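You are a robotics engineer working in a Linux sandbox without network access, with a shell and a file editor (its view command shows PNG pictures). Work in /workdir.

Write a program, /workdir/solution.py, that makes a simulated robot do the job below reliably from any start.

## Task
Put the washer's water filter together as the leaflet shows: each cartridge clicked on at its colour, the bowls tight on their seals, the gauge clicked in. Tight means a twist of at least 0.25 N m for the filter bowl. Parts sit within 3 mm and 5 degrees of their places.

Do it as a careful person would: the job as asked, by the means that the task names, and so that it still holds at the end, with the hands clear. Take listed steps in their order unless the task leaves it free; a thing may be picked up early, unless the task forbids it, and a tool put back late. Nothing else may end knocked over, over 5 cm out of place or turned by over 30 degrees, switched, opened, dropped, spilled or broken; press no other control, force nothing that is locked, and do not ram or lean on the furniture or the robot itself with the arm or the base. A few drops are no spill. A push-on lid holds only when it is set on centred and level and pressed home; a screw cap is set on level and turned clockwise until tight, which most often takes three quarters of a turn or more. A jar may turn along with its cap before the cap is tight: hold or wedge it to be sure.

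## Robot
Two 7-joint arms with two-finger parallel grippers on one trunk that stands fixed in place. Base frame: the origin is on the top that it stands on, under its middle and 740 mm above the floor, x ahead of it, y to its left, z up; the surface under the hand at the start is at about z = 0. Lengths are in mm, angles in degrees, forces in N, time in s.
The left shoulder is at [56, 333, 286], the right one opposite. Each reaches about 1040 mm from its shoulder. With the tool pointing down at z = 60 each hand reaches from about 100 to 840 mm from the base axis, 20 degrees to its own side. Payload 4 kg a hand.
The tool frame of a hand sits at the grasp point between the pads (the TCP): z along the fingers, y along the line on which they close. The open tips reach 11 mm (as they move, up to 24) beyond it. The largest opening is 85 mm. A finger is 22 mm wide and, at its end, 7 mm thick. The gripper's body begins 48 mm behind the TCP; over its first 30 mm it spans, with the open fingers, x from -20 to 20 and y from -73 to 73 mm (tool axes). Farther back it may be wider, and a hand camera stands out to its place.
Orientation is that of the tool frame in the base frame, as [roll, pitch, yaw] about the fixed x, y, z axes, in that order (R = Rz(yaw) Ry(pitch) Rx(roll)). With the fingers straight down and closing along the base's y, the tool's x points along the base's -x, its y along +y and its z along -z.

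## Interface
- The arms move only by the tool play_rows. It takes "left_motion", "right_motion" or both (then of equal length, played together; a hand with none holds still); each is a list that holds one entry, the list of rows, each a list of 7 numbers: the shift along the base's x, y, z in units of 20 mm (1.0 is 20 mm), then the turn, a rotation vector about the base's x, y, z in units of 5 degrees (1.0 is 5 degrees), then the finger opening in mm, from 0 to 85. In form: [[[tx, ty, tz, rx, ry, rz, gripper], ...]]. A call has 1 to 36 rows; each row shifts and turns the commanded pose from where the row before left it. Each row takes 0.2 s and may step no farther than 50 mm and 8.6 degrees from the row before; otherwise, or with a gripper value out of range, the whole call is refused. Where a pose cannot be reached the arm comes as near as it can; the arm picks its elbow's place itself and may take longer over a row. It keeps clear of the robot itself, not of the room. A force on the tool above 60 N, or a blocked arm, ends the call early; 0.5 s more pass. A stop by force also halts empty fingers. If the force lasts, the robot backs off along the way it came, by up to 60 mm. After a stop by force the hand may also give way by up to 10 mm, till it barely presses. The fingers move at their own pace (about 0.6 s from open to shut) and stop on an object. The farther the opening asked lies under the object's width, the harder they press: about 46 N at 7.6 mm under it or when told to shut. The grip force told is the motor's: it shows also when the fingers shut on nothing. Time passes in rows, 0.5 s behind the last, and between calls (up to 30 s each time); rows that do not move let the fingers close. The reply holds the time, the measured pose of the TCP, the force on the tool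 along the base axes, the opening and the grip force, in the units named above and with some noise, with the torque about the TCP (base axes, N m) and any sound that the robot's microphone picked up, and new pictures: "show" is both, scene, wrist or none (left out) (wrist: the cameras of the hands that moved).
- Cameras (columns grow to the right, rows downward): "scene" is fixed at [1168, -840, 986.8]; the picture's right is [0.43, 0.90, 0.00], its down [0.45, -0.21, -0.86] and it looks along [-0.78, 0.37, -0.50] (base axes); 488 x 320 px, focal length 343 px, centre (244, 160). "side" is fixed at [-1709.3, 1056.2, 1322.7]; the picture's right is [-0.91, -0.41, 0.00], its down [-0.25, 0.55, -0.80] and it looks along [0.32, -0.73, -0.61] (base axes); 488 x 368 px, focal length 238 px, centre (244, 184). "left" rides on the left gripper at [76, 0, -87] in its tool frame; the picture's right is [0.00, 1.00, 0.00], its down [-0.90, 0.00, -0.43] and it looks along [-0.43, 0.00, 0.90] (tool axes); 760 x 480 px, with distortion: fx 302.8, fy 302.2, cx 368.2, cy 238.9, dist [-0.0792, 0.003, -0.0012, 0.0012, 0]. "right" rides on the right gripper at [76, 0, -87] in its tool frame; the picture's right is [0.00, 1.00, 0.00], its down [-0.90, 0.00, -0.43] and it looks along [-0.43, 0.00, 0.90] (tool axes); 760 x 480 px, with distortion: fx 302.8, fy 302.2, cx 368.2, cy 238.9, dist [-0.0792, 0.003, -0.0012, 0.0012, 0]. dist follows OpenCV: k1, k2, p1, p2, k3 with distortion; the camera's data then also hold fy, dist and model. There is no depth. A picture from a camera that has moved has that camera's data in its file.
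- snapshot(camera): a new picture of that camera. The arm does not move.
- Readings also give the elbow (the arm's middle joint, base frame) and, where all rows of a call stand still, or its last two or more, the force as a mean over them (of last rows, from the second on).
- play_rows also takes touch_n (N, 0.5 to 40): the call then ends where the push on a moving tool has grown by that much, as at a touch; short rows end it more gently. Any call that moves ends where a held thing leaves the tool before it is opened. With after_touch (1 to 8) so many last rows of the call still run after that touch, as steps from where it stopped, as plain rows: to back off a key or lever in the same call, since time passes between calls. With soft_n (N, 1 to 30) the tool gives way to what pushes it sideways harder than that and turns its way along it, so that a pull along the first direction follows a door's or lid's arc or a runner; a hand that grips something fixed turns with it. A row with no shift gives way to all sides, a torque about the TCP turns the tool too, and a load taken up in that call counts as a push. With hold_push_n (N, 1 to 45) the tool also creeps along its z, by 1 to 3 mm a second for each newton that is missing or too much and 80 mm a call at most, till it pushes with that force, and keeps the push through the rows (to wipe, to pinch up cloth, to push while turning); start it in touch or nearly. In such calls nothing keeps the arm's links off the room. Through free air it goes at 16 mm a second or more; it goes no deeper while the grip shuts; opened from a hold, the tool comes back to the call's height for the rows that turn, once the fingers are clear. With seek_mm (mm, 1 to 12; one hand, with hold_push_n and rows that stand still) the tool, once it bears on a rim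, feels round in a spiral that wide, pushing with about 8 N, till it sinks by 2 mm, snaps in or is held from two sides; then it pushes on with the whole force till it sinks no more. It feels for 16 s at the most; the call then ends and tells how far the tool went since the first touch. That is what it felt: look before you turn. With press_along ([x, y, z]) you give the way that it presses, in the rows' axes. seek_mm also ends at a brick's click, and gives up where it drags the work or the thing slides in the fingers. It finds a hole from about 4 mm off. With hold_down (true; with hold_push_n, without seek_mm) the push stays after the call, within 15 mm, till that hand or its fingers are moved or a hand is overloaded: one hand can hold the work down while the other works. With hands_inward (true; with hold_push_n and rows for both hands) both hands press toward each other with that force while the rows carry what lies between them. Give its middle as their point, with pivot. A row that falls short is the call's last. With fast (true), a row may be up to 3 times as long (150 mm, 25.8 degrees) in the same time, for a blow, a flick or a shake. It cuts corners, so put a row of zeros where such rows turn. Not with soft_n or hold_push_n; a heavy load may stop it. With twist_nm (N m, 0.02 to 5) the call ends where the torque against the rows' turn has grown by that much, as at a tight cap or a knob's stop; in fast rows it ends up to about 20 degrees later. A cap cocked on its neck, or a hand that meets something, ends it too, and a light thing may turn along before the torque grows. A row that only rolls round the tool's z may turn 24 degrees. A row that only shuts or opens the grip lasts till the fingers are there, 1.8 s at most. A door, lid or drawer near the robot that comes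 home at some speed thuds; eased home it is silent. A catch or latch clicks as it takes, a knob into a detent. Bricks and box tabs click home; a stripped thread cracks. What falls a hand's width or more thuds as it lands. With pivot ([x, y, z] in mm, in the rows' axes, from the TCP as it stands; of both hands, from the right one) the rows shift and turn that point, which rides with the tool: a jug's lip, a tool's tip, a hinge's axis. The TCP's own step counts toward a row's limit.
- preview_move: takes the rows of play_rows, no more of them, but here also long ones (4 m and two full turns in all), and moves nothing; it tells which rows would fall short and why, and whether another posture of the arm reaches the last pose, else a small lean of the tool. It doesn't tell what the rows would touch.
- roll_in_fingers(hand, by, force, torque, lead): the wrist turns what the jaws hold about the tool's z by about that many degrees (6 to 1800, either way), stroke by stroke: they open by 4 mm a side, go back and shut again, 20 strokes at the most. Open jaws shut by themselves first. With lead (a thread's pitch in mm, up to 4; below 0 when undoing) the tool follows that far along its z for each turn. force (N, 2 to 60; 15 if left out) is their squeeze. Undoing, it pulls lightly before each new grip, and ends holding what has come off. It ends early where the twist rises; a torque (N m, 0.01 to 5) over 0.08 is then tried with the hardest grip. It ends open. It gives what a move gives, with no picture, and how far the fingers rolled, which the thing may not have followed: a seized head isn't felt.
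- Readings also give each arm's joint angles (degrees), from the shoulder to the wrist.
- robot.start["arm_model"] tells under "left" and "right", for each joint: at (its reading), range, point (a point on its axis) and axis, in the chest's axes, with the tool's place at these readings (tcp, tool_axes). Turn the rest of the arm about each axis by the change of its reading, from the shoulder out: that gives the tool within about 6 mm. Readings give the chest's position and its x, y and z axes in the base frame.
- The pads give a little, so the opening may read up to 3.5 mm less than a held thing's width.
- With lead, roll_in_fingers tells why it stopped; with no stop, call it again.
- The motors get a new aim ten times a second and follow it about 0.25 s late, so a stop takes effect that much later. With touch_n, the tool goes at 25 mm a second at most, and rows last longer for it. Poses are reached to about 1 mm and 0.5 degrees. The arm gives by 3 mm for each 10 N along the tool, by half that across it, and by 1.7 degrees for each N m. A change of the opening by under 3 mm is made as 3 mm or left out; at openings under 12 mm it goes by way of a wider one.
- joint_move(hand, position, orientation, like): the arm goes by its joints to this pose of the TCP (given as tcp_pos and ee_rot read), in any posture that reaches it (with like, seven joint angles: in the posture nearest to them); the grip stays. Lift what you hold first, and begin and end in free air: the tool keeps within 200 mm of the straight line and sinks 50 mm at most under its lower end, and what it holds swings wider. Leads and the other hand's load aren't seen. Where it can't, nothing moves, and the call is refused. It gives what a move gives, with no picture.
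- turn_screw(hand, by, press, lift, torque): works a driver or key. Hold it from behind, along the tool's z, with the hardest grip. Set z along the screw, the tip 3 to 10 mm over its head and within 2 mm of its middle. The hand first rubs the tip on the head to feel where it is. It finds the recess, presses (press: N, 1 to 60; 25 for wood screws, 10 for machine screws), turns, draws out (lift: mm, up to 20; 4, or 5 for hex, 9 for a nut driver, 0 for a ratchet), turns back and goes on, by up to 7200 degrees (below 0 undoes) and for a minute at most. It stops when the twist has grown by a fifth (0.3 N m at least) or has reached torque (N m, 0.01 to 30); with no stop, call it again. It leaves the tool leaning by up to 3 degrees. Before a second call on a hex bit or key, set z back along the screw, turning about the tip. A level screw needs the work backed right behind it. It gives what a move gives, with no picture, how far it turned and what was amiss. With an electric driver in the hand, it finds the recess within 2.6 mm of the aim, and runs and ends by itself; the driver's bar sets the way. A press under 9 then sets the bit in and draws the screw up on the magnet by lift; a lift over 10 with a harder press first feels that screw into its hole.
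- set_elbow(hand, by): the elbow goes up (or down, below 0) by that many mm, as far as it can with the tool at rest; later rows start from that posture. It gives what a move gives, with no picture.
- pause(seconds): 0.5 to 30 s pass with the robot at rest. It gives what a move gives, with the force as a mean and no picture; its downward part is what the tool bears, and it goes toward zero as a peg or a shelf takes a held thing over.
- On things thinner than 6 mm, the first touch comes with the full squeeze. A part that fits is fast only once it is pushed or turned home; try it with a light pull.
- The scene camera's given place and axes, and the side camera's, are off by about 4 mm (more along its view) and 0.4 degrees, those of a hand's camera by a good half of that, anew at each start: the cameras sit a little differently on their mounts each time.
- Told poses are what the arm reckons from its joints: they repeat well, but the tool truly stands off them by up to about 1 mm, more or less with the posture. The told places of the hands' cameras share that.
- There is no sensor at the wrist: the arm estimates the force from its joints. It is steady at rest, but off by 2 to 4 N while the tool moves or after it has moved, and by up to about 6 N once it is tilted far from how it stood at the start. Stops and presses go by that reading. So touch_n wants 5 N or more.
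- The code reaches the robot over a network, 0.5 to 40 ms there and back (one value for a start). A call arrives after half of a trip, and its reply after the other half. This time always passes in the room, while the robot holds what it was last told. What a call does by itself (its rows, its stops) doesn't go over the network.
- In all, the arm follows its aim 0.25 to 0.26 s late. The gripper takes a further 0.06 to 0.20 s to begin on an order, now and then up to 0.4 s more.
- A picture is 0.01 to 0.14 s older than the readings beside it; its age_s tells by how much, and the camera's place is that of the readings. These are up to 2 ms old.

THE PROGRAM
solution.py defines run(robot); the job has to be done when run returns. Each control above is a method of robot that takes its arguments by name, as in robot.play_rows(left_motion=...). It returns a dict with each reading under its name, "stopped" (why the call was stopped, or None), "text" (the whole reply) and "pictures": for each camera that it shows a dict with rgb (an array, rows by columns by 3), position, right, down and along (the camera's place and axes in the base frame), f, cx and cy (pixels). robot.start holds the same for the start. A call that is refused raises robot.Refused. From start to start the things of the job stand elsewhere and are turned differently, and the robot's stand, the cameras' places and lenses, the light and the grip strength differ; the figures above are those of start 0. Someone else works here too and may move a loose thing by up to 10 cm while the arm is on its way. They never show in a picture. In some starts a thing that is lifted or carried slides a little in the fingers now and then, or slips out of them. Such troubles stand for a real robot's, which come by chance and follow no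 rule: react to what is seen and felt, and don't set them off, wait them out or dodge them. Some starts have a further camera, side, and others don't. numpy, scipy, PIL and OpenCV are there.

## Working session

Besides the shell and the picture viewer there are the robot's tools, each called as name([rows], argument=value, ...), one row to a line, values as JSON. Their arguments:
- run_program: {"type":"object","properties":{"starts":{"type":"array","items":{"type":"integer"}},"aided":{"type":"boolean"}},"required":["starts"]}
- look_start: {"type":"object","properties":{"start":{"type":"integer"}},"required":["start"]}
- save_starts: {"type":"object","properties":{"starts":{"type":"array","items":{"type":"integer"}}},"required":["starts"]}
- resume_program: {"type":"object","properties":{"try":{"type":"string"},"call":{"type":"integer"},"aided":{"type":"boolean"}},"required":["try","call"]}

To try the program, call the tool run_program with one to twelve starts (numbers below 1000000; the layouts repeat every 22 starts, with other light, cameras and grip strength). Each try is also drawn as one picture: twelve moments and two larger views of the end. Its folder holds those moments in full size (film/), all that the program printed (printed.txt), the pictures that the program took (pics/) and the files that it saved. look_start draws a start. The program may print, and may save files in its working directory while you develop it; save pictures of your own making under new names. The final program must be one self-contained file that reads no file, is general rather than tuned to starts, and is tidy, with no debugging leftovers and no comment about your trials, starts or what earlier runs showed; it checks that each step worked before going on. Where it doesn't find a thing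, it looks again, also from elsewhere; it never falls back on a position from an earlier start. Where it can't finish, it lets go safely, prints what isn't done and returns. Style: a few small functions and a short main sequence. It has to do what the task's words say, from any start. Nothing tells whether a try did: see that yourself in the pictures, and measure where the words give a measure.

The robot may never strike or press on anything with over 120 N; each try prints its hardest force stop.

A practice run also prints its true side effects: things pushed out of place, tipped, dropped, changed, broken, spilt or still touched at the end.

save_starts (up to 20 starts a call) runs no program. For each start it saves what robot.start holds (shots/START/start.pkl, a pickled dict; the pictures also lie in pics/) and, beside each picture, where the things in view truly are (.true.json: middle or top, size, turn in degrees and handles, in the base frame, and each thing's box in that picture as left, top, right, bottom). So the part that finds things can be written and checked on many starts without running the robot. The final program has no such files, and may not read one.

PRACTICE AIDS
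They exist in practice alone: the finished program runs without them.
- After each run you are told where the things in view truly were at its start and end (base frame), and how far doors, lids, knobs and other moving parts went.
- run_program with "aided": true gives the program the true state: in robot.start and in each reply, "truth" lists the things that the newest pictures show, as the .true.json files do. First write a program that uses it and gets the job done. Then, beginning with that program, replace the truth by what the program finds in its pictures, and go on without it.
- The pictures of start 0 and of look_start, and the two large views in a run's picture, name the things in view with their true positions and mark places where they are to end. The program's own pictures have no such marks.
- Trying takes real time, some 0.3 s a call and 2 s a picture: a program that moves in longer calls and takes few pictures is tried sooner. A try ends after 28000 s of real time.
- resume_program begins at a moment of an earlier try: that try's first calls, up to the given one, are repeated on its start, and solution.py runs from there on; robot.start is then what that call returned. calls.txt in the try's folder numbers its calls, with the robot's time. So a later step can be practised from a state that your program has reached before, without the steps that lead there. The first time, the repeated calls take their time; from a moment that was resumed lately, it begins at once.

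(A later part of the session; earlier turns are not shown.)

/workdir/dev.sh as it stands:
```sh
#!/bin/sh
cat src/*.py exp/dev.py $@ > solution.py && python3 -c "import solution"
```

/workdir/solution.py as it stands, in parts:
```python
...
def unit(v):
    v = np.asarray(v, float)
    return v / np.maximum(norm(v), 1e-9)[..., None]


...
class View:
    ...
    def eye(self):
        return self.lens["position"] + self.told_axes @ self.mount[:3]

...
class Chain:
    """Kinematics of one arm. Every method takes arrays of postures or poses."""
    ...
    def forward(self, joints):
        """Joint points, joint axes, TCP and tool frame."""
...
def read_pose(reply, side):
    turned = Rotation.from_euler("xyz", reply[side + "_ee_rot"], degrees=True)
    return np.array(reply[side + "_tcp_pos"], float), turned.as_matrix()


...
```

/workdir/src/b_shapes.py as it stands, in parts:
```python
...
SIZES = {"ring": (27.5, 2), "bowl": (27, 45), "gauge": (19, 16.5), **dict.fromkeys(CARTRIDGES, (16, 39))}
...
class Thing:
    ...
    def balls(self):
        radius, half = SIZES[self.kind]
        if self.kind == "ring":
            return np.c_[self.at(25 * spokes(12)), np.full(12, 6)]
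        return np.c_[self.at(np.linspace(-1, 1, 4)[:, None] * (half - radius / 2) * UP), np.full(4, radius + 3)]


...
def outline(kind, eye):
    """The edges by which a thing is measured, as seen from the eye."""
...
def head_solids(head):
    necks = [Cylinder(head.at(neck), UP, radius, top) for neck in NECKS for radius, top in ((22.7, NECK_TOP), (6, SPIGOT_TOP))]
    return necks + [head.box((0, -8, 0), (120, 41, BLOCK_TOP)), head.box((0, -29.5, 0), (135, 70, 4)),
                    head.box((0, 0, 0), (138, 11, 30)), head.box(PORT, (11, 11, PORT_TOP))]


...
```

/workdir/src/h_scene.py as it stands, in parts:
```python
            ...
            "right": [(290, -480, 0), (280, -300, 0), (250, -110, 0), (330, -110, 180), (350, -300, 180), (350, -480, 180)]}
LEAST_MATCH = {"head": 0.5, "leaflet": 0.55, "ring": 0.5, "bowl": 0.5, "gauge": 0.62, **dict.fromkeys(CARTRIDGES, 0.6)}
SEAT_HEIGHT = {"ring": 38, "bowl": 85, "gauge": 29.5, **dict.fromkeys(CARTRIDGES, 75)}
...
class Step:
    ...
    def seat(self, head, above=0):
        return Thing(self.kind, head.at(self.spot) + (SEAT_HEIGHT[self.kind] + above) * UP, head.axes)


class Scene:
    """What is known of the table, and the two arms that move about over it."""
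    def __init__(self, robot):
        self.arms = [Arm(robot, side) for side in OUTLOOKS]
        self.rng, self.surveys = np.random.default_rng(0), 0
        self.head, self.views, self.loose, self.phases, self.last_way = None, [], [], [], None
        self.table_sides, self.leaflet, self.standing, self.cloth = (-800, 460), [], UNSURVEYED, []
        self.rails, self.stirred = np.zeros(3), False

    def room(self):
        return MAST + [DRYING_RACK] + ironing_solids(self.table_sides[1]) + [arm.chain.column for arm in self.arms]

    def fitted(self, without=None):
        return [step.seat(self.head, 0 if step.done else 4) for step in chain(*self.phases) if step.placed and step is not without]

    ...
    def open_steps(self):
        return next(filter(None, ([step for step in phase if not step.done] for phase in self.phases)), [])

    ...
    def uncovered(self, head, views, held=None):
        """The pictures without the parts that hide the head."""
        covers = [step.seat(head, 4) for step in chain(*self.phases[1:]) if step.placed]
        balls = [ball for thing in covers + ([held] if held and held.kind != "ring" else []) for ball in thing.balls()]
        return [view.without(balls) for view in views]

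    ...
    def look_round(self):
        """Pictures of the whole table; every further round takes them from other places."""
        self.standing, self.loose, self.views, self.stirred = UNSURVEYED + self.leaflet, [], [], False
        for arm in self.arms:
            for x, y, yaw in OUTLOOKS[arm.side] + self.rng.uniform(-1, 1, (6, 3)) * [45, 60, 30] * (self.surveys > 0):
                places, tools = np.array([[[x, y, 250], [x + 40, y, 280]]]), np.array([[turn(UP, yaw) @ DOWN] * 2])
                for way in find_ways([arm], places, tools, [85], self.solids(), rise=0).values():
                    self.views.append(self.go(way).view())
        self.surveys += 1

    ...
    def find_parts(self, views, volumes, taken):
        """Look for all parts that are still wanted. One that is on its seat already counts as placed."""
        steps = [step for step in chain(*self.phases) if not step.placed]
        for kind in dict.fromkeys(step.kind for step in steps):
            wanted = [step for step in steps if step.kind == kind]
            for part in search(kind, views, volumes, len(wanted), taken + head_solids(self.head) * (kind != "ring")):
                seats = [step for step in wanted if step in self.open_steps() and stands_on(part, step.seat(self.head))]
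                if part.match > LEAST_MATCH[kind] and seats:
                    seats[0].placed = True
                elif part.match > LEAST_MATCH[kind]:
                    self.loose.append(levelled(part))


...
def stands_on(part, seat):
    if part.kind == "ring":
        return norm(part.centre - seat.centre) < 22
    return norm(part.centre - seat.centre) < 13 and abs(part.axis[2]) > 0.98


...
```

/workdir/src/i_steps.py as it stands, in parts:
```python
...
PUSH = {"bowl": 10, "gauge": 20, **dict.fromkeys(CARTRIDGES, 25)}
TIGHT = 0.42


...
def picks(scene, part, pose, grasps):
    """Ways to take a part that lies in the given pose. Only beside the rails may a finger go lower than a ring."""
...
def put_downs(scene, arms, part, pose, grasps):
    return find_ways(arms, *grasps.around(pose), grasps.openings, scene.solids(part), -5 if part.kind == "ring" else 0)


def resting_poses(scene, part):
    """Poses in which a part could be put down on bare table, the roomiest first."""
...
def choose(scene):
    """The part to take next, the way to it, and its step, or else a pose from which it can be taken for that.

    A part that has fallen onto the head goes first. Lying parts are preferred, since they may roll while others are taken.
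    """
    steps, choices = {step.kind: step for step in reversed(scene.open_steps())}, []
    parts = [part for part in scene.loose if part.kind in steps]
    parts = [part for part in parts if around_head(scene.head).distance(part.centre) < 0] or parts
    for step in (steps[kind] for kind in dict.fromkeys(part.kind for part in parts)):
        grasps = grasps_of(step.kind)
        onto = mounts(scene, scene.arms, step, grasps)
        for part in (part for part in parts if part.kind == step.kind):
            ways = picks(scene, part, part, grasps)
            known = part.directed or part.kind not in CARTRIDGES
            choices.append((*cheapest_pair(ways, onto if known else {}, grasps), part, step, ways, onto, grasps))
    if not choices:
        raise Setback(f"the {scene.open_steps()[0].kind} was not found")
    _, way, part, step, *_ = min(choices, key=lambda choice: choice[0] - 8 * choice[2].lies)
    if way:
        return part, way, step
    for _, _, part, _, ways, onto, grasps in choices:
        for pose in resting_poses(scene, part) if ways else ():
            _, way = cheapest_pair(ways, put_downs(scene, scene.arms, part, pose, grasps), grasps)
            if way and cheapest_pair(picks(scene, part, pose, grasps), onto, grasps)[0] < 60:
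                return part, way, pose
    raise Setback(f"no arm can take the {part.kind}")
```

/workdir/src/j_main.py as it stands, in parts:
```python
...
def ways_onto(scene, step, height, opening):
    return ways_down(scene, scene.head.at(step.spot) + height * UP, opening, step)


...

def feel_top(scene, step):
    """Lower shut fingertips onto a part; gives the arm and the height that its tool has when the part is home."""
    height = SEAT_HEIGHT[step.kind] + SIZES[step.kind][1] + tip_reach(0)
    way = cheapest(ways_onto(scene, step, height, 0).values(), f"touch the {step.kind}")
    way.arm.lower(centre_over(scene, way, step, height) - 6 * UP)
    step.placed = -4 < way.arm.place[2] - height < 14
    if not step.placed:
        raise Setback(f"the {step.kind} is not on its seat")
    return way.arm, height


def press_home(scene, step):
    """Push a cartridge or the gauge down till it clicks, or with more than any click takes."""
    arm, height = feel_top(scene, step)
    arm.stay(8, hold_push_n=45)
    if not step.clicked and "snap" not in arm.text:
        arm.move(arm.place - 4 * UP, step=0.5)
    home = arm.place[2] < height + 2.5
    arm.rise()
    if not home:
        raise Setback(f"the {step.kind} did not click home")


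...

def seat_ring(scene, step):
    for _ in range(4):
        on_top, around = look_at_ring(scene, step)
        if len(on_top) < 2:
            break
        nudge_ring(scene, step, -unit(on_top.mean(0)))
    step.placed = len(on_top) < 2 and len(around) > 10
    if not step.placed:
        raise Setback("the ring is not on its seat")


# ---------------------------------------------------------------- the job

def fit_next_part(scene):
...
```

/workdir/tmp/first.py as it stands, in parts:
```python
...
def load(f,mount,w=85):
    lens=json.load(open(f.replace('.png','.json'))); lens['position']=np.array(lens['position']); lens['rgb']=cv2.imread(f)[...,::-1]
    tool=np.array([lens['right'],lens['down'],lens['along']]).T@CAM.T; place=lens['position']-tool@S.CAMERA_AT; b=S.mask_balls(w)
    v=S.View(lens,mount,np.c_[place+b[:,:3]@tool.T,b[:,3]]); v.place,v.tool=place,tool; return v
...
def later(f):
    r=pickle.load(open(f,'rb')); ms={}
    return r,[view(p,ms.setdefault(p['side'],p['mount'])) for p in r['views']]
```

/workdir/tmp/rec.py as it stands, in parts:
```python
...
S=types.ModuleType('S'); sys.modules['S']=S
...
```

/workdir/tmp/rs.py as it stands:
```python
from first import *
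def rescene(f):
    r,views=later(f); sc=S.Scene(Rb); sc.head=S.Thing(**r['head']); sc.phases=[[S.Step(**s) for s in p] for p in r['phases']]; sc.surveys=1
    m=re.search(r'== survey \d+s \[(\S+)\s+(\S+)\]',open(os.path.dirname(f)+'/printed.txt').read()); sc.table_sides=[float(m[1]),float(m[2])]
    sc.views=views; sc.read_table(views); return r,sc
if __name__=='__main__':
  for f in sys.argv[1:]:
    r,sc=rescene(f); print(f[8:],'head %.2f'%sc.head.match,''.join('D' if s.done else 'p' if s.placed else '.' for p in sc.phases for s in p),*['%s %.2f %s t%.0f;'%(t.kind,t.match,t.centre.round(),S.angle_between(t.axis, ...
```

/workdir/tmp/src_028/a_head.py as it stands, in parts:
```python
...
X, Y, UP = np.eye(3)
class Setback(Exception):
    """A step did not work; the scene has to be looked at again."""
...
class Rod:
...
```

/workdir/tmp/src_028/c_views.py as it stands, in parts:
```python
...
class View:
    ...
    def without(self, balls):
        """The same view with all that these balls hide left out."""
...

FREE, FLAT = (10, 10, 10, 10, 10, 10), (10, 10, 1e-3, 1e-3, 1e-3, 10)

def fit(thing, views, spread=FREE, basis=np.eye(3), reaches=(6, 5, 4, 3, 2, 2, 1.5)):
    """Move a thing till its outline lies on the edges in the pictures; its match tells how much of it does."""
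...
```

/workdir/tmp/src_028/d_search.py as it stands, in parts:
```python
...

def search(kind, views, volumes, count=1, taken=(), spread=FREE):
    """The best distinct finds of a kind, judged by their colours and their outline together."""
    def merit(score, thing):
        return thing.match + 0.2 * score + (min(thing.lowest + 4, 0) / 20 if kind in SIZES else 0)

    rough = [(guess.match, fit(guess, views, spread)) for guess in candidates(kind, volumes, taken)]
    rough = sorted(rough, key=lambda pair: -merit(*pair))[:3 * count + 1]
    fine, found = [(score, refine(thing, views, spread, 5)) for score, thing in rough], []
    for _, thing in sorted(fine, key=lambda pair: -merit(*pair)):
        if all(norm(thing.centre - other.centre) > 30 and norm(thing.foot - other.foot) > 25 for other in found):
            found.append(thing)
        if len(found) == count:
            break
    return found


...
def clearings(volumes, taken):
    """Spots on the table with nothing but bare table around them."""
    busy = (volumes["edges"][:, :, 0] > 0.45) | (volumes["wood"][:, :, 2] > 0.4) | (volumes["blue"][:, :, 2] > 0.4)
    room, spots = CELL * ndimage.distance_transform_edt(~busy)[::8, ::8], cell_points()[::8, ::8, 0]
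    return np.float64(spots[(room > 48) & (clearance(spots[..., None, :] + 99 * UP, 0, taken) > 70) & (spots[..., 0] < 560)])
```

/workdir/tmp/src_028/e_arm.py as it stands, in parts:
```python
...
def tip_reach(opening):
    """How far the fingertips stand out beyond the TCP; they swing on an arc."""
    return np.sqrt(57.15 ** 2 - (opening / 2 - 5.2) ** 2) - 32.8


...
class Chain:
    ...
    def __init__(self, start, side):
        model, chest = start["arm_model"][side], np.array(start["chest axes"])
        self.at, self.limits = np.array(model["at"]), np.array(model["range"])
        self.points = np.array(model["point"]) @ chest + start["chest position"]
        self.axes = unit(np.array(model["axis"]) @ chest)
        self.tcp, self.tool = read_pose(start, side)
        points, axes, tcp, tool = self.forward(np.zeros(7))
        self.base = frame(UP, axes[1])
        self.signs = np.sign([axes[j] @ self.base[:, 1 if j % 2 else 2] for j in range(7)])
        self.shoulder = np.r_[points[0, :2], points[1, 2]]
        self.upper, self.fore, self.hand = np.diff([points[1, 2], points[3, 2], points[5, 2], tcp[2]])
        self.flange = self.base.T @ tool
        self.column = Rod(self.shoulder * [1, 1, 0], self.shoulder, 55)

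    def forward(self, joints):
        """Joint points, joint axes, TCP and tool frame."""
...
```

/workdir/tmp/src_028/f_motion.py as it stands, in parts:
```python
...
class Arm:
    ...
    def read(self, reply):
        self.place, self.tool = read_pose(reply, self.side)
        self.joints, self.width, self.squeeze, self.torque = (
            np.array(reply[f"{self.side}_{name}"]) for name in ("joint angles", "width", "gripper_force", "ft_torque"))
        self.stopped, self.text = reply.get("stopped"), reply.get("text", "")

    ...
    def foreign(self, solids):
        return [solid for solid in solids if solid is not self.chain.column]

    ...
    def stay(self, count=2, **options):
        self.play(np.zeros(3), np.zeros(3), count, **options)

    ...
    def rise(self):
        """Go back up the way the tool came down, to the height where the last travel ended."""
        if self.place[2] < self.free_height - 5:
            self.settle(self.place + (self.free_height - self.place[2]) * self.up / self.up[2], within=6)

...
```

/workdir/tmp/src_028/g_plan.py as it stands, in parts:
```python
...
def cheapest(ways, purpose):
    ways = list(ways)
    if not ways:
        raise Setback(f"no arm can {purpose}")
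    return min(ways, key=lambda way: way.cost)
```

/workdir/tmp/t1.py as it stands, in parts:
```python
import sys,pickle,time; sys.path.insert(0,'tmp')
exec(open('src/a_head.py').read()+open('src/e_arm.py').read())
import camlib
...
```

```bash
cd /workdir && cp -r src tmp/src_029 && python3 - <<'EOF'
import re
def sub(f,a,b):
    s=open(f).read(); assert s.count(a)==1,(f,a,s.count(a)); open(f,'w').write(s.replace(a,b))
# 1 ring press
sub('src/j_main.py','''def feel_top(scene, step):
    """Lower shut fingertips onto a part; gives the arm and the height that its tool has when the part is home."""
    height = SEAT_HEIGHT[step.kind] + SIZES[step.kind][1] + tip_reach(0)
    way = cheapest(ways_onto(scene, step, height, 0).values(), f"touch the {step.kind}")
''','''def feel_top(scene, step, opening=0):
    """Lower the fingertips onto a part; gives the arm and the height that its tool has when the part is home."""
    height = SEAT_HEIGHT[step.kind] + SIZES[step.kind][1] + tip_reach(opening)
    way = cheapest(ways_onto(scene, step, height, opening).values(), f"touch the {step.kind}")
''')
sub('src/j_main.py','''def press_home(scene, step):''','''def leave_if_home(arm, height, step):
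    if arm.place[2] > height + 2.5:
        raise Setback(f"the {step.kind} has not gone home")
    arm.rise()


def press_home(scene, step):''')
sub('src/j_main.py','''    home = arm.place[2] < height + 2.5
    arm.rise()
    if not home:
        raise Setback(f"the {step.kind} did not click home")
''','''    leave_if_home(arm, height, step)
''')
sub('src/j_main.py','''    arm, height = feel_top(scene, step)
    home = arm.place[2] < height + 2.5
    arm.rise()
    if twist <= TIGHT or not home:
        raise Setback("the bowl did not come tight on its seal")
''','''    leave_if_home(*feel_top(scene, step), step)
    if twist <= TIGHT:
        raise Setback("the bowl did not come tight")
''')
sub('src/j_main.py','''def seat_ring(scene, step):
''','''def seat_ring(scene, step):
    """Nudge a ring till it is clear of its neck's top, then press it flat with the fingers astride the neck."""
''')
sub('src/j_main.py','''        raise Setback("the ring is not on its seat")
''','''        raise Setback("the ring is not on its seat")
    arm, height = feel_top(scene, step, 50)
    arm.stay(5, hold_push_n=12)
    leave_if_home(arm, height, step)
''')
# 2, 3 expected places
sub('src/d_search.py','''def search(kind, views, volumes, count=1, taken=(), spread=FREE):
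    """The best distinct finds of a kind, judged by their colours and their outline together."""
''','''def search(kind, views, volumes, count=1, taken=(), spread=FREE, likely=()):
    """The best distinct finds of a kind, judged by their colours and their outline. In a likely pose less of that has to show."""
''')
sub('src/d_search.py','''    for _, thing in sorted(fine, key=lambda pair: -merit(*pair)):
''','''    fine += [(0, replace(seen, match=seen.match + 0.12)) for seen in (fit(thing, views, CLOSE) for thing in likely)]
    for _, thing in sorted(fine, key=lambda pair: -merit(*pair)):
''')
sub('src/c_views.py','''FREE, FLAT = (10, 10, 10, 10, 10, 10), (10, 10, 1e-3, 1e-3, 1e-3, 10)''','''FREE, CLOSE, FLAT = (10, 10, 10, 10, 10, 10), (2, 2, 4, 3, 3, 3), (10, 10, 1e-3, 1e-3, 1e-3, 10)''')
sub('src/h_scene.py','"bowl": 0.5, "gauge": 0.62','"bowl": 0.54, "gauge": 0.62')
sub('src/h_scene.py','''        self.rails, self.stirred = np.zeros(3), False
''','''        self.rails, self.stirred, self.last_seen = np.zeros(3), False, []
''')
sub('src/h_scene.py','''        self.standing, self.loose, self.views, self.stirred =''','''        self.last_seen = [replace(part, directed=False) for part in self.loose + self.last_seen][:20]
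        self.standing, self.loose, self.views, self.stirred =''')
sub('src/h_scene.py','''            wanted = [step for step in steps if step.kind == kind]
            for part in search(kind, views, volumes, len(wanted), taken + head_solids(self.head) * (kind != "ring")):
                seats = [step for step in wanted if step in self.open_steps() and stands_on(part, step.seat(self.head))]
''','''            wanted = [step for step in steps if step.kind == kind]
            due = [step for step in wanted if step in self.open_steps()]
            likely = [part for part in self.last_seen if part.kind == kind] + [step.seat(self.head, 6) for step in due]
            for part in search(kind, views, volumes, len(wanted), taken + head_solids(self.head) * (kind != "ring"), likely=likely):
                seats = [step for step in due if stands_on(part, step.seat(self.head))]
''')
# 4 shoulder
sub('src/e_arm.py','''        self.column = Rod(self.shoulder * [1, 1, 0], self.shoulder, 55)
''','''        self.column = Rod(self.shoulder * [1, 1, 0], self.shoulder, 55)
        self.base_solids = [self.column, Rod(self.shoulder - 40 * UP, self.shoulder, 72)]
''')
sub('src/f_motion.py','''        return [solid for solid in solids if solid is not self.chain.column]''','''        return [solid for solid in solids if all(solid is not own for own in self.chain.base_solids)]''')
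sub('src/h_scene.py','''+ [arm.chain.column for arm in self.arms]''','''+ [solid for arm in self.arms for solid in arm.chain.base_solids]''')
sub('src/i_steps.py','''    _, way, part, step, *_ = min(choices, key=lambda choice: choice[0] - 8 * choice[2].lies)
    if way:
        return part, way, step
    for _, _, part, _, ways, onto, grasps in choices:
        for pose in resting_poses(scene, part) if ways else ():
            _, way = cheapest_pair(ways, put_downs(scene, scene.arms, part, pose, grasps), grasps)
            if way and cheapest_pair(picks(scene, part, pose, grasps), onto, grasps)[0] < 60:
                return part, way, pose
    raise Setback(f"no arm can take the {part.kind}")
''','''    cost, way, part, step, *_ = min(choices, key=lambda choice: choice[0] - 8 * choice[2].lies)
    for _, _, loose, _, ways, onto, grasps in choices if cost > AWKWARD else ():
        for pose in resting_poses(scene, loose) if ways else ():
            first, detour = cheapest_pair(ways, put_downs(scene, scene.arms, loose, pose, grasps), grasps)
            if first < cost - 20 and cheapest_pair(picks(scene, loose, pose, grasps), onto, grasps)[0] < min(60, cost - 20):
                return loose, detour, pose
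    if not way:
        raise Setback(f"no arm can take the {part.kind}")
    return part, way, step
''')
sub('src/i_steps.py','TIGHT = 0.42\n','TIGHT, AWKWARD = 0.42, 45\n')
EOF
cat >> exp/dev.py <<'EOF'
_pair = cheapest_pair
_PAIRS = []
def cheapest_pair(*a):
    r = _pair(*a); _PAIRS.append(round(float(r[0]), 0)); return r
_choose = choose
def choose(scene):
    _PAIRS.clear(); t0 = _time.time()
    try: return _choose(scene)
    finally: print('== choose %.0fs' % (_time.time() - t0), _PAIRS)
EOF
./dev.sh; cat tmp/rec.py; ls runs/029_start46/*survey.pkl runs/029_start51/*survey.pkl runs/029_start55/*survey.pkl | xargs -n1 basename | tr '\n' ' '
```

```text
import sys,glob,pickle,numpy as np,cv2
sys.path.insert(0,'/workdir')
import types
S=types.ModuleType('S'); sys.modules['S']=S
exec(compile(''.join(open(f).read() for f in sorted(glob.glob('/workdir/src/*.py'))),'S','exec'),S.__dict__)
np.set_printoptions(precision=1,suppress=True,linewidth=200)
def view(p,mount=None):
    lens=dict(p['lens'],rgb=cv2.imdecode(p['png'],1))
    v=S.View(lens,p['mount'] if mount is None else mount,[]); v.clear=np.float32(cv2.imdecode(p['clear'],0)); return v
def held(pattern):
    for f in sorted(glob.glob(f'/workdir/runs/{pattern}/rec_*_held.pkl')+glob.glob(f'/workdir/runs/{pattern}/*/rec_*_held.pkl')):
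        r=pickle.load(open(f,'rb')); r['file']=f; r['held']=S.Thing(**r['held'])
        h=r['held']; r['part']=S.replace(h,centre=r['place']+r['tool']@h.centre,axes=r['tool']@h.axes); yield r
def overlay(v,things,sc=3,pad=25,colours=((0,255,0),(255,0,255),(255,255,0))):
    px=[v.project(t.at(S.outline(t.kind,(v.eye-t.centre)@t.axes)[:,:3])) for t in things]
    lo=np.maximum(np.int32(px[0].min(0))-pad,0); hi=np.int32(px[0].max(0))+pad
    im=cv2.resize(np.ascontiguousarray(v.lens['rgb'][lo[1]:hi[1],lo[0]:hi[0]]),None,fx=sc,fy=sc,interpolation=cv2.INTER_CUBIC)
    for p,c in zip(px,colours):
        for q in p: cv2.circle(im,tuple(np.int32((q-lo+0.5)*sc).tolist()),1,c,-1)
    return im[::-1,::-1,::-1]
def sheet(ims,out='/workdir/tmp/o.png',W=1600):
    h=max(i.shape[0] for i in ims); w=max(i.shape[1] for i in ims); cols=max(1,W//w)
    ims=[cv2.copyMakeBorder(np.ascontiguousarray(i),0,h-i.shape[0],0,w-i.shape[1],0) for i in ims]
    while len(ims)%cols and len(ims)>cols: ims.append(np.zeros_like(ims[0]))
    cv2.imwrite(out,np.vstack([np.hstack(ims[i:i+cols]) for i in range(0,len(ims),cols)]))
def priors(pattern='018*'):
    """records with the pose from the pick, centred between the pads"""
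    out=[]; last=None
    for r in held(pattern):
        key=(r['file'].split('/')[3],r['held'].kind)
        if last is None or key!=last[0] or r['n']-last[1]>16: base=r['held']
        last=key,r['n']
        h=base
        if h.kind!='ring':
            h=S.replace(h,centre=h.centre*[1,0,1],axes=S.frame(h.axis*[1,0,1],S.Y))
        r['prior']=S.replace(h,centre=r['place']+r['tool']@h.centre,axes=r['tool']@h.axes); r['v']=view(r['view'])
        ts=[t for t in r['truth'] if h.kind in t['name']]
        t=min(ts,key=lambda t:S.norm(r['prior'].centre-t['centre'])); r['true']=np.array(t['centre']); r['ttilt']=t['tilt']
        out.append(r)
    return out
rec_0106_survey.pkl rec_0172_survey.pkl rec_0237_survey.pkl rec_0316_survey.pkl rec_0411_survey.pkl rec_0535_survey.pkl rec_0635_survey.pkl rec_0730_survey.pkl rec_0881_survey.pkl rec_0917_survey.pkl rec_0966_survey.pkl rec_1003_survey.pkl rec_1043_survey.pkl rec_1074_survey.pkl rec_1110_survey.pkl rec_0105_survey.pkl rec_0194_survey.pkl rec_0286_survey.pkl rec_0340_survey.pkl rec_0427_survey.pkl rec_0550_survey.pkl rec_0657_survey.pkl rec_0726_survey.pkl rec_0789_survey.pkl rec_0846_survey.pkl rec_0895_survey.pkl rec_0952_survey.pkl rec_1009_survey.pkl rec_0094_survey.pkl rec_0190_survey.pkl rec_0263_survey.pkl rec_0331_survey.pkl rec_0387_survey.pkl rec_0497_survey.pkl rec_0627_survey.pkl rec_0723_survey.pkl rec_0787_survey.pkl rec_0854_survey.pkl rec_0924_survey.pkl rec_0995_survey.pkl rec_1063_survey.pkl rec_1140_survey.pkl 
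```

```bash
cd /workdir/tmp && cat > x1.py <<'EOF'
from first import *
import collections
NAME = {'ring': 'seal ring', 'bowl': 'filter bowl', 'gauge': 'pressure gauge'}
res=collections.defaultdict(list)
for f in sys.argv[1:]:
    r,views=later(f); sc=S.Scene(Rb); sc.head=S.Thing(**r['head']); sc.phases=[[S.Step(**s) for s in p] for p in r['phases']]
    sc.head=S.fit(sc.head,sc.uncovered(sc.head,views),S.FLAT)
    bare=[v.without([b for p in sc.fitted() for b in p.balls()]) for v in views]
    for st in sc.open_steps():
        if st.placed: continue
        t=S.fit(st.seat(sc.head,6),bare,S.CLOSE)
        res[st.kind if st.kind in NAME else st.kind].append((round(t.match,2),round(t.centre[2]),f[8:19]+f[-16:-11]))
for k,v in res.items(): print(k,len(v),[x[0] for x in sorted(v)][::max(1,len(v)//12)],[x for x in sorted(v) if x[0]>0.33])
EOF
timeout 550 python3 x1.py ../runs/02[4789]*/rec_*survey.pkl 2>&1 | sed 's/np.float64//g' | cut -c1-1500
```

```text
ring 56 [(0.06), (0.09), (0.1), (0.11), (0.12), (0.13), (0.14), (0.15), (0.16), (0.16), (0.17), (0.62), (0.73), (0.77)] [((0.62), 47, '029_start55_0263'), ((0.65), 37, '029_start55_0190'), ((0.67), 38, '029_start46_0106'), ((0.73), 48, '029_start46_0237'), ((0.73), 49, '028_start69_0385'), ((0.73), 50, '028_start69_0460'), ((0.75), 49, '028_start69_0220'), ((0.77), 50, '028_start69_0301'), ((0.77), 50, '028_start69_0540'), ((0.8), 49, '027_start12_0100'), ((0.83), 48, '029_start51_0105'), ((0.83), 48, '029_start51_0194')]
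sediment 20 [(0.28), (0.3), (0.36), (0.37), (0.41), (0.41), (0.42), (0.42), (0.42), (0.43), (0.44), (0.45), (0.45), (0.45), (0.47), (0.47), (0.48), (0.5), (0.5), (0.52)] [((0.36), 85, '027_start13_0317'), ((0.37), 86, '027_start13_0513'), ((0.41), 81, '029_start46_0535'), ((0.41), 83, '027_start13_0282'), ((0.42), 84, '027_start13_0430'), ((0.42), 85, '024_start31_0274'), ((0.42), 88, '024_start32_0286'), ((0.43), 86, '027_start13_0170'), ((0.44), 85, '024_start32_0230'), ((0.45), 82, '029_start51_0427'), ((0.45), 86, '028_start44_0217'), ((0.45), 87, '027_start13_0357'), ((0.47), 82, '027_start13_0477'), ((0.47), 85, '029_start46_0411'), ((0.48), 86, '029_start55_0331'), ((0.5), 80, '024_start32_0173'), ((0.5), 86, '024_start31_0225'), ((0.52), 86, '027_start15_0260')]
carbon 23 [(0.25), (0.25), (0.28), (0.28), (0.3), (0.3), (0.31), (0.31), (0.32), (0.33), (0.34), (0.34), (0.34), (0.35), (0.35), (0.35), (0.36), (0.36), (0.36), (0.36), (0.37), (0.38), (0.4)] [((0.34), 85, '024_start32_0173'), ((0.34), 86, '027_start11_0302'), ((0.34), 86, '029_start55_0331'), ((0.35), 84, '028_start44_0217'), ((0.35), 86, '024_start32_0286'), ((0.35), 87, '029_start51_0657'), ((0.36), 84, '029_start46_0535'), ((0.36), 85, '029_start51_0846'), ((0.36), 86, '027_start13_0170'), ((0.36), 86, '029_start46_0411'), ((0.37), 86, '029_start55_0387'), ((0.38), 87, '024_start31_0274'), ((0.4), 86, '024_start31_0225')]
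resin 13 [(0.11), (0.11), (0.13), (0.13), (0.14), (0.14), (0.14), (0.14), (0.15), (0.15), (0.16), (0.17), (0.18)] []
bowl 59 [(0.12), (0.13), (0.14), (0.14), (0.15), (0.15), (0.15), (0.17), (0.17), (0.18), (0.2), (0.29), (0.61), (0.74), (0.78)] [((0.51), 86, '029_start46_1110'), ((0.59), 86, '029_start46_0881'), ((0.61), 86, '029_start46_0966'), ((0.61), 86, '029_start46_1043'), ((0.62), 86, '029_start46_1003'), ((0.63), 86, '029_start46_1074'), ((0.66), 86, '029_start46_0917'), ((0.74), 94, '029_start55_0723'), ((0.76), 93, '029_start55_0924'), ((0.76), 93, '029_start55_1063'), ((0.76), 94, '029_start55_0787'), ((0.78), 93, '029_start55_0854'), ((0.78), 94, '029_start55_0995'), ((0.8), 94, '029_start55_1140')]
```

```bash
cd /workdir && python3 - <<'EOF'
def sub(f,a,b):
    s=open(f).read(); assert s.count(a)==1,(f,a,s.count(a)); open(f,'w').write(s.replace(a,b))
sub('src/h_scene.py','''            likely = [part for part in self.last_seen if part.kind == kind] + [step.seat(self.head, 6) for step in due]
''','''            likely = [part for part in self.last_seen if part.kind == kind]
            likely += [step.seat(self.head, 6) for step in due if kind == "bowl"]
''')
EOF
./dev.sh; cd tmp; timeout 500 python3 rs.py ../runs/029_start46/rec_0881_survey.pkl ../runs/029_start46/rec_1003_survey.pkl ../runs/029_start55/rec_0723_survey.pkl; grep -n -E "DROP|Setback|RING|== survey" ../runs/029_start55/printed.txt | head -30 | cut -c1-100; grep -B3 -A3 "RING 0 25" ../runs/029_start55/printed.txt | cut -c1-200; grep -B2 -E "DROP bowl|DROP carbon low" ../runs/029_start46/printed.txt ../runs/029_start55/printed.txt ../runs/029_start51/printed.txt | cut -c1-200
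```

```text
029_start46/rec_0881_survey.pkl head 0.83 DDDDDDDp.. gauge 0.80 [ 222. -287.   24.] t0;
029_start46/rec_1003_survey.pkl head 0.84 DDDDDDDp.. gauge 0.83 [ 222. -287.   24.] t0;
029_start55/rec_0723_survey.pkl head 0.83 DDDDDDp... bowl 0.86 [ 133. -451.   30.] t97; bowl 0.82 [ 249. -440.   34.] t90; gauge 0.70 [ 179. -388.   24.] t6;
40:== survey 94s [-728.  464.] [0. 1. 0.] 
76:DROP ring wide from [-61.8 -83.  176.3]
77:Setback: the ring slipped out of the fingers
117:== survey 63s [-728.  464.] [0. 1. 0.] 
167:   > RING 0 22 [([134.0, -137.0, 38.0], 0)]
196:DROP ring low from [-1.2  3.5 78.4]
197:Setback: the ring slipped out of the fingers
250:== survey 41s [-728.  464.] [0. 1. 0.] 
267:   > RING 0 24 [([215.0, -112.0, 38.0], 0)]
296:DROP ring low from [65.2  6.8 77.1]
297:Setback: the ring slipped out of the fingers
344:== survey 45s [-728.  464.] [0. 1. 0.] 
360:   > RING 4 3 [([283.0, -85.0, 48.0], 22)]
373:   > RING 0 25 [([295.0, -86.0, 45.0], 15)]
401:Setback: the carbon is not where it was
438:== survey 42s [-728.  464.] [0. 1. 0.] 
474:DROP resin low from [ 77.2   1.5 126.1]
475:Setback: the resin slipped out of the fingers
515:== survey 39s [-728.  464.] [0. 1. 0.] 
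617:DROP carbon wide from [ -4.8   9.9 188.2]
618:Setback: the carbon slipped out of the fingers
663:== survey 38s [-728.  464.] [0. 1. 0.] 
787:DROP resin wide from [184.5 -45.8 191. ]
788:Setback: the resin slipped out of the fingers
836:== survey 36s [-728.  464.] [0. 1. 0.] 
919:DROP bowl low from [-86.2 -10.6 170.1]
920:Setback: the bowl slipped out of the fingers
964:== survey 29s [-728.  464.] [0. 1. 0.] 
996:Setback: something is in the way of the bowl
1044:== survey 29s [-728.  464.] [0. 1. 0.] 
  #277 jm l t776 p[295.8, -86.1, 199.9] F[-0.6, 0.7, 0.0] Tz0.0 w14.0/0.1 q[82, 31, 33, 90, -18, 65, -14] dq2 
  #278 snap left
   > measure_head head m0.96 at[ 223.9 -140.    30. ] tilt0.0 err[-0.1 -0.   0. ] truetilt0 moved [-0.2  0.2 -0. ]
   > RING 0 25 [([295.0, -86.0, 45.0], 15)]
   > vote sediment -0.37
   > vote carbon 0.00
== look_at_ends t776 carbon
../runs/029_start46/printed.txt-  #690 rows[0.0, 0.0, 0.0]r0o83 r t1834 p[168.3, 64.7, 229.4] F[-0.1, 0.3, -2.9] Tz0.09 w83.9/0.0  
../runs/029_start46/printed.txt-  #691 rows[0.0, 0.0, 0.0]r0o83 r t1836 p[168.3, 64.7, 229.4] F[0.0, 0.4, -3.1] Tz0.11 w83.9/0.0  
../runs/029_start46/printed.txt:DROP bowl wide from [-125.9  -15.5  202.6]
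--
../runs/029_start46/printed.txt-  #830 rows[0.0, 0.0, 0.0]r0o83 r t2194 p[259.0, -25.5, 233.3] F[-2.3, -0.3, -3.0] Tz-0.15 w82.8/0.0   heard: thud
../runs/029_start46/printed.txt-  #831 rows[0.0, 0.0, 0.0]r0o83 r t2196 p[259.0, -25.6, 233.3] F[-2.2, -0.2, -3.0] Tz-0.14 w82.8/0.1  
../runs/029_start46/printed.txt:DROP bowl hover from [ -3.2  -3.4 202.1]
--
../runs/029_start55/printed.txt-  #680 rows[0.0, 0.0, 0.0]r0o83 l t1827 p[135.8, -147.4, 191.1] F[1.4, 0.2, -1.8] Tz0.15 w82.9/0.1  
../runs/029_start55/printed.txt-  #681 rows[0.0, 0.0, 0.0]r0o83 l t1828 p[135.8, -147.4, 191.1] F[1.4, 0.0, -1.8] Tz0.13 w82.9/0.1  
../runs/029_start55/printed.txt:DROP bowl low from [-86.2 -10.6 170.1]
--
../runs/029_start51/printed.txt-  #681 rows[0.0, 0.0, 0.0]r0o62 l t1832 p[215.2, -3.8, 155.4] F[-0.2, 0.0, 1.0] Tz0.02 w62.7/0.0  
../runs/029_start51/printed.txt-  #682 rows[0.0, 0.0, 0.0]r0o62 l t1834 p[215.2, -3.8, 155.4] F[-0.1, 0.0, 1.0] Tz0.01 w62.7/0.0  
../runs/029_start51/printed.txt:DROP carbon low from [-16.1   7.2 127.8]
```

```bash
cd /workdir && cat > tmp/mkres.py <<'EOF'
"""mkres.py REC [stop-kind] -> exp/res.py: the scene's state of a recorded survey, for resume_program"""
import sys,pickle,re,os,numpy as np
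f=sys.argv[1]; r=pickle.load(open(f,'rb')); ms=list({p['side']:p['mount'].tolist() for p in r['views']}.values())
m=re.search(r'== survey \d+s \[(\S+)\s+(\S+)\]',open(os.path.dirname(f)+'/printed.txt').read())
h=r['head']; ph=[[(s['kind'],s['spot'].tolist(),s['placed'],s['clicked'],s['done']) for s in p] for p in r['phases']]
open('/workdir/exp/res.py','w').write(f'''
_init = Scene.__init__
def _init2(self, robot):
    _init(self, robot)
    self.head = Thing('head', np.array({h['centre'].tolist()}), np.array({h['axes'].tolist()}))
    self.phases = [[Step(k, np.array(s), *rest) for k, s, *rest in p] for p in {ph}]
    self.table_sides, self.surveys = [{m[1]}, {m[2]}], 1
    for arm, mount in zip(self.arms, {ms}): arm.mount[:] = mount; arm.opening = float(min(arm.width, 85))
Scene.__init__ = _init2
''' + (f'''
_open = Scene.open_steps
Scene.open_steps = lambda self: [] if _open(self) and _open(self)[0].kind in {sys.argv[2].split(',')} else _open(self)
''' if len(sys.argv)>2 else ''))
EOF
python3 tmp/mkres.py runs/029_start55/rec_0263_survey.pkl sediment && ./dev.sh exp/res.py && cat exp/res.py | cut -c1-200; grep -n "^278\|^ *278" runs/029_start55/calls.txt | cut -c1-200
```

```text
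_init = Scene.__init__
def _init2(self, robot):
    _init(self, robot)
    self.head = Thing('head', np.array([215.44455199536182, -111.80579586264908, -0.0008231850154678486]), np.array([[0.952603470152071, -0.304214773454455, -1.631827688759579e-05], [0.304214773810232
    self.phases = [[Step(k, np.array(s), *rest) for k, s, *rest in p] for p in [[('ring', [-85.0, 0.0, 0.0], True, False, True), ('ring', [0.0, 0.0, 0.0], True, False, True), ('ring', [85.0, 0.0, 0.0]
    self.table_sides, self.surveys = [-728., 464.], 1
    for arm, mount in zip(self.arms, [[2.062984374793589, -1.0611798769431833, 6.773869130015562, -0.04417830093441939, 0.14447985709887998, 0.1427126011051222], [2.6194320393681623, -0.17750913186422
Scene.__init__ = _init2

_open = Scene.open_steps
Scene.open_steps = lambda self: [] if _open(self) and _open(self)[0].kind in ['sediment'] else _open(self)
278:278 775.5 s snapshot
```

resume_program(try="029_start55", call=277, aided=true)

```text
start 55: the program ran to its end; ended at 829 s after 22 calls; force stops 0; side effects: none; picture: runs/030_start55/film.png
truly, at the start (base frame, mm): filter head middle [224.0, -140.0, 30.0], turned 18.0 degrees; seal ring middle [247.0, 228.0, 19.0], turned -91.0 degrees; seal ring middle [245.0, 156.0, 19.0], turned -91.0 degrees; seal ring middle [244.0, 84.0, 19.0], turned -91.0 degrees; sediment cartridge middle [361.0, 146.0, 24.0], turned -44.0 degrees; filter bowl middle [327.0, -363.0, 35.0], turned 170.0 degrees; carbon cartridge middle [354.0, 197.0, 24.0], turned -53.0 degrees; filter bowl middle [250.0, -442.0, 35.0], turned 176.0 degrees; resin cartridge middle [376.0, 87.0, 24.0], turned -2.0 degrees; filter bowl middle [134.0, -452.0, 32.0], turned -136.0 degrees; pressure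 gauge middle [179.0, -389.0, 25.0], turned 152.0 degrees; seal board middle [290.0, 155.0, 9.0], turned -91.0 degrees; filter leaflet middle [571.0, -78.0, 133.0], turned -87.0 degrees; blue shorts middle [539.0, -499.0, 33.0], its own corners (two of the hem, then the upper outer ends) [[493.0, -489.0, 1.0], [502.0, -619.0, 1.0], [607.0, -617.0, 6.0], [632.0, -469.0, 2.0]], the middle of its top edge [559.0, -575.0, 1.0], 18% lying open; bowl board middle [253.0, -424.0, 11.0], turned -105.0 degrees
truly, at the end (base frame, mm): filter head middle [224.0, -140.0, 30.0], turned 18.0 degrees; seal ring middle [295.0, -86.0, 45.0], turned -34.0 degrees; seal ring middle [215.0, -112.0, 38.0], turned -89.0 degrees; seal ring middle [134.0, -137.0, 38.0], turned 140.0 degrees; sediment cartridge middle [360.0, 144.0, 24.0], turned -122.0 degrees; filter bowl middle [327.0, -363.0, 35.0], turned 170.0 degrees; carbon cartridge middle [357.0, 200.0, 24.0], turned 46.0 degrees; filter bowl middle [250.0, -442.0, 35.0], turned 176.0 degrees; resin cartridge middle [376.0, 84.0, 24.0], turned -85.0 degrees; filter bowl middle [134.0, -452.0, 32.0], turned -136.0 degrees; pressure gauge middle [179.0, -389.0, 25.0], turned 152.0 degrees; seal board middle [290.0, 155.0, 9.0], turned -91.0 degrees; bowl board middle [253.0, -424.0, 11.0], turned -105.0 degrees; filter leaflet middle [571.0, -78.0, 133.0], turned -87.0 degrees; blue shorts middle [539.0, -499.0, 33.0], its own corners (two of the hem, then the upper outer ends) [[493.0, -489.0, 1.0], [502.0, -619.0, 1.0], [607.0, -617.0, 6.0], [632.0, -469.0, 2.0]], the middle of its top edge [559.0, -575.0, 1.0], 18% lying open; cartridge board middle [80.0, -515.0, -186.0], turned -90.0 degrees
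truly, parts that move: iron heat dial turns from 0 (shut) to 270 (open) degrees: 0 at the start, 0 to 0 on the way, 0 at the end
== clear_hands t0
  #1 jm r t780 p[255.1, -637.0, 292.1] F[0.3, 0.3, 0.3] Tz0.32 w85.1/0.1 q[70, -56, 66, 101, 51, 104, 86] dq119 
  #2 jm r t786 p[148.9, -484.3, 292.1] F[0.8, 1.2, -0.4] Tz0.3 w85.1/0.0 q[4, 54, 151, 125, -27, 105, 17] dq100 
  #3 jm r t790 p[173.7, -602.4, 229.5] F[1.1, 1.8, -0.2] Tz0.15 w85.1/0.1 q[45, -30, 96, 113, 22, 71, 87] dq76 
  #4 jm right REFUSED it found no way there; nothing moved
Setback: refused: it found no way there; nothing moved
== clear_hands t790
  #5 jm l t795 p[356.5, 101.2, 166.1] F[-0.5, 1.6, 0.4] Tz0.12 w14.0/0.1 q[64, 41, 64, 104, -46, 85, -91] dq79 
Setback: no free way for the arm
== clear_hands t795
Setback: no free way for the arm
== clear_hands t795
Setback: no free way for the arm
== clear_hands t795
  #6 jm right REFUSED it found no way there; nothing moved
  #7 jm right REFUSED it found no way there; nothing moved
  #8 jm right REFUSED it found no way there; nothing moved
  #9 jm right REFUSED it found no way there; nothing moved
Setback: refused: it found no way there; nothing moved
== clear_hands t795
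  #10 jm right REFUSED it found no way there; nothing moved
  #11 jm right REFUSED it found no way there; nothing moved
  #12 jm right REFUSED it found no way there; nothing moved
  #13 jm right REFUSED it found no way there; nothing moved
Setback: refused: it found no way there; nothing moved
== clear_hands t795
Setback: no free way for the arm
== clear_hands t795
  #14 jm right REFUSED it found no way there; nothing moved
  #15 jm right REFUSED it found no way there; nothing moved
  #16 jm right REFUSED it found no way there; nothing moved
  #17 jm right REFUSED it found no way there; nothing moved
Setback: refused: it found no way there; nothing moved
== withdraw t795
== clear_hands t795
  #18 jm left REFUSED it found no way there; nothing moved
== clear_hands t795
  #19 jm r t810 p[369.4, -428.0, 293.0] F[0.6, 0.0, -0.7] Tz0.08 w85.1/0.0 q[109, -58, 59, 107, 49, 106, 129] dq100 
  #20 jm r t817 p[212.5, -487.9, 265.8] F[1.0, -0.5, -0.6] Tz0.16 w85.1/0.1 q[-6, -7, 39, 120, 2, 71, -2] dq104 
  #21 jm r t823 p[360.8, -440.4, 250.1] F[-0.6, 0.9, -1.0] Tz0.08 w85.1/0.1 q[100, -56, 68, 111, 46, 93, 103] dq99 
  #22 jm r t829 p[185.8, -446.1, 243.8] F[-0.3, 0.6, -0.5] Tz0.1 w85.1/0.0 q[67, 24, 136, 130, -14, 72, 4] dq79 
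Not done: ring, sediment, carbon, resin, bowl, bowl, bowl, gauge
END t 829.1
```

```bash
cd /workdir && python3 - <<'EOF'
s=open('tmp/mkres.py').read()
s=s.replace('''_init = Scene.__init__
def _init2''','''_chain = Chain.__init__
def _chain2(self, start, side):
    now = np.array(start[side + '_joint angles']); at = np.array(start['arm_model'][side]['at']); print('AT', side, at, now)
    model, chest = start["arm_model"][side], np.array(start["chest axes"])
    self.at, self.points, self.axes = at, np.array(model["point"]) @ chest + start["chest position"], unit(np.array(model["axis"]) @ chest)
    self.tcp, self.tool = np.zeros(3), np.eye(3); _, _, shift, total = self.forward(now); place, tool = read_pose(start, side)
    _chain(self, {{**start, side + '_tcp_pos': total.T @ (place - shift), side + '_ee_rot': Rotation.from_matrix(total.T @ tool).as_euler('xyz', degrees=True)}}, side)
Chain.__init__ = _chain2
_init = Scene.__init__
def _init2''')
open('tmp/mkres.py','w').write(s)
EOF
python3 tmp/mkres.py runs/029_start55/rec_0263_survey.pkl sediment && ./dev.sh exp/res.py && grep -c leave_if_home solution.py
```

```text
4
```

resume_program(try="029_start55", call=277, aided=true)

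```text
start 55: the program ran to its end; ended at 934 s after 57 calls; force stops 0; side effects: none; picture: runs/031_start55/film.png
truly, at the start (base frame, mm): filter head middle [224.0, -140.0, 30.0], turned 18.0 degrees; seal ring middle [247.0, 228.0, 19.0], turned -91.0 degrees; seal ring middle [245.0, 156.0, 19.0], turned -91.0 degrees; seal ring middle [244.0, 84.0, 19.0], turned -91.0 degrees; sediment cartridge middle [361.0, 146.0, 24.0], turned -44.0 degrees; filter bowl middle [327.0, -363.0, 35.0], turned 170.0 degrees; carbon cartridge middle [354.0, 197.0, 24.0], turned -53.0 degrees; filter bowl middle [250.0, -442.0, 35.0], turned 176.0 degrees; resin cartridge middle [376.0, 87.0, 24.0], turned -2.0 degrees; filter bowl middle [134.0, -452.0, 32.0], turned -136.0 degrees; pressure gauge middle [179.0, -389.0, 25.0], turned 152.0 degrees; seal board middle [290.0, 155.0, 9.0], turned -91.0 degrees; filter leaflet middle [571.0, -78.0, 133.0], turned -87.0 degrees; blue shorts middle [539.0, -499.0, 33.0], its own corners (two of the hem, then the upper outer ends) [[493.0, -489.0, 1.0], [502.0, -619.0, 1.0], [607.0, -617.0, 6.0], [632.0, -469.0, 2.0]], the middle of its top edge [559.0, -575.0, 1.0], 18% lying open; bowl board middle [253.0, -424.0, 11.0], turned -105.0 degrees
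truly, at the end (base frame, mm): filter head middle [224.0, -140.0, 30.0], turned 18.0 degrees; seal ring middle [296.0, -86.0, 38.0], turned -34.0 degrees; seal ring middle [215.0, -112.0, 38.0], turned -89.0 degrees; seal ring middle [134.0, -137.0, 38.0], turned 140.0 degrees; sediment cartridge middle [360.0, 144.0, 24.0], turned -122.0 degrees; filter bowl middle [327.0, -363.0, 35.0], turned 170.0 degrees; carbon cartridge middle [357.0, 200.0, 24.0], turned 46.0 degrees; filter bowl middle [250.0, -442.0, 35.0], turned 176.0 degrees; resin cartridge middle [376.0, 84.0, 24.0], turned -85.0 degrees; filter bowl middle [134.0, -452.0, 32.0], turned -136.0 degrees; pressure gauge middle [179.0, -389.0, 25.0], turned 152.0 degrees; bowl board middle [253.0, -424.0, 11.0], turned -105.0 degrees; blue shorts middle [539.0, -499.0, 33.0], its own corners (two of the hem, then the upper outer ends) [[493.0, -489.0, 1.0], [502.0, -619.0, 1.0], [607.0, -617.0, 6.0], [632.0, -469.0, 2.0]], the middle of its top edge [559.0, -575.0, 1.0], 18% lying open; seal board middle [290.0, 155.0, 9.0], turned -91.0 degrees; iron heat dial middle [145.0, 684.0, 218.0], turned to 0.0 degrees (shut 0.0, open 270.0); iron middle [140.0, 670.0, 215.0], turned 70.0 degrees
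truly, parts that move: iron heat dial turns from 0 (shut) to 270 (open) degrees: 0 at the start, 0 to 0 on the way, 0 at the end
rr[-0.4 -2.3 -3.3] truetilt91 
   > bowl m0.86 at[ 249.8 -441.4   35.9] tilt90.0 err[-0.2  0.6  0.9] truetilt90 
   > bowl m0.88 at[ 132.5 -452.    31. ] tilt98.0 err[-1.5  0.  -1. ] truetilt98 
   > bowl m0.80 at[ 327.  -363.1   34.8] tilt90.0 err[ 0.  -0.1 -0.2] truetilt91 
   > gauge m0.80 at[ 177.9 -389.2   24. ] tilt0.0 err[-1.1 -0.2 -1. ] truetilt0 
   > leaflet [array([563.4, -79.1, 119.9]), array([613. , -77.3,  70. ])]
  #42 jm r t909 p[296.6, -554.2, 293.2] F[0.3, 0.7, -0.7] Tz0.16 w85.1/0.0 q[62, -15, 93, 107, 16, 73, 26] dq1 
  #43 rows[0.0, 0.0, 0.0]r0o14 l t910 p[413.0, 492.0, 209.1] F[-0.1, 0.4, 0.1] Tz0.06 w14.0/0.0  
  #44 jm l t913 p[443.7, 234.1, 168.8] F[0.0, 0.8, -0.6] Tz-0.04 w14.0/0.1 q[54, 44, 69, 98, -36, 79, -100] dq1 
  #45 jm l t915 p[295.5, -87.6, 200.2] F[-0.6, 0.4, -1.5] Tz-0.19 w14.0/0.0 q[83, 31, 34, 90, -19, 65, -104] dq1 
  #46 snap left
   > measure_head head m0.98 at[ 224.1 -139.6   30. ] tilt0.0 err[ 0.1  0.4 -0. ] truetilt0 moved [0.2 1.6 0. ]
   > RING 0 24 [([295.0, -86.0, 45.0], 15)]
== feel_top t915 ring
  #47 rows[0.0, 0.0, 0.0]r0o50 l t916 p[295.8, -87.4, 200.1] F[0.0, 0.4, -1.8] Tz-0.08 w50.1/0.0  
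  #48 jm l t919 p[296.0, -85.5, 170.6] F[-0.8, 1.1, -1.4] Tz0.24 w50.1/0.0 q[82, 33, 33, 93, -20, 61, -58] dq2 
  #49 snap left
   > measure_head head m0.96 at[ 224.1 -139.8   30. ] tilt0.0 err[ 0.1  0.2 -0. ] truetilt0 moved [ 0.1 -0.3  0. ]
  #50 rows[0.2, -0.5, -69.8]r0o50 touc12 l t923 p[296.4, -85.9, 101.1] F[0.0, 1.0, 0.8] Tz0.2 w50.1/0.0  
  #51 rows[-0.2, -0.1, -46.3]r0o50 touc7 l t925 p[296.5, -86.9, 67.8] F[-0.4, 0.5, 1.4] Tz0.27 w50.1/0.9   the force on the tool changed by as much as was asked; the 
  #52 rows[-0.3, 0.9, -13.0]r0o50 touc7 l t926 p[296.6, -86.3, 66.4] F[-0.3, 0.0, 0.4] Tz0.12 w50.1/0.0   the force on the tool changed by as much as was asked; the 
  #53 rows[0.0, 0.0, 0.0]r0o50 hold12 l t928 p[297.0, -87.0, 60.3] F[-1.6, 3.0, 12.3] Tz0.17 w50.7/3.8  
  #54 rows[0.0, 0.0, 110.3]r0o50 l t929 p[296.8, -85.8, 164.9] F[-0.8, 1.1, 0.1] Tz0.08 w50.1/0.1  
== withdraw t929
== clear_hands t929
  #55 rows[0.0, 0.0, 5.7]r0o50 l t930 p[296.6, -86.7, 170.7] F[-1.8, 2.1, -0.7] Tz-0.07 w50.1/0.1  
  #56 jm l t932 p[463.9, 158.9, 166.5] F[-0.3, 0.8, -0.7] Tz0.23 w50.1/0.0 q[60, 41, 61, 95, -35, 73, -45] dq1 
  #57 jm l t934 p[494.0, 403.9, 210.2] F[-1.2, 2.4, 0.1] Tz0.09 w50.1/0.0 q[37, 47, 86, 98, -47, 82, -35] dq2 
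== clear_hands t934
Not done: sediment, carbon, resin, bowl, bowl, bowl, gauge
END t 934.1
```

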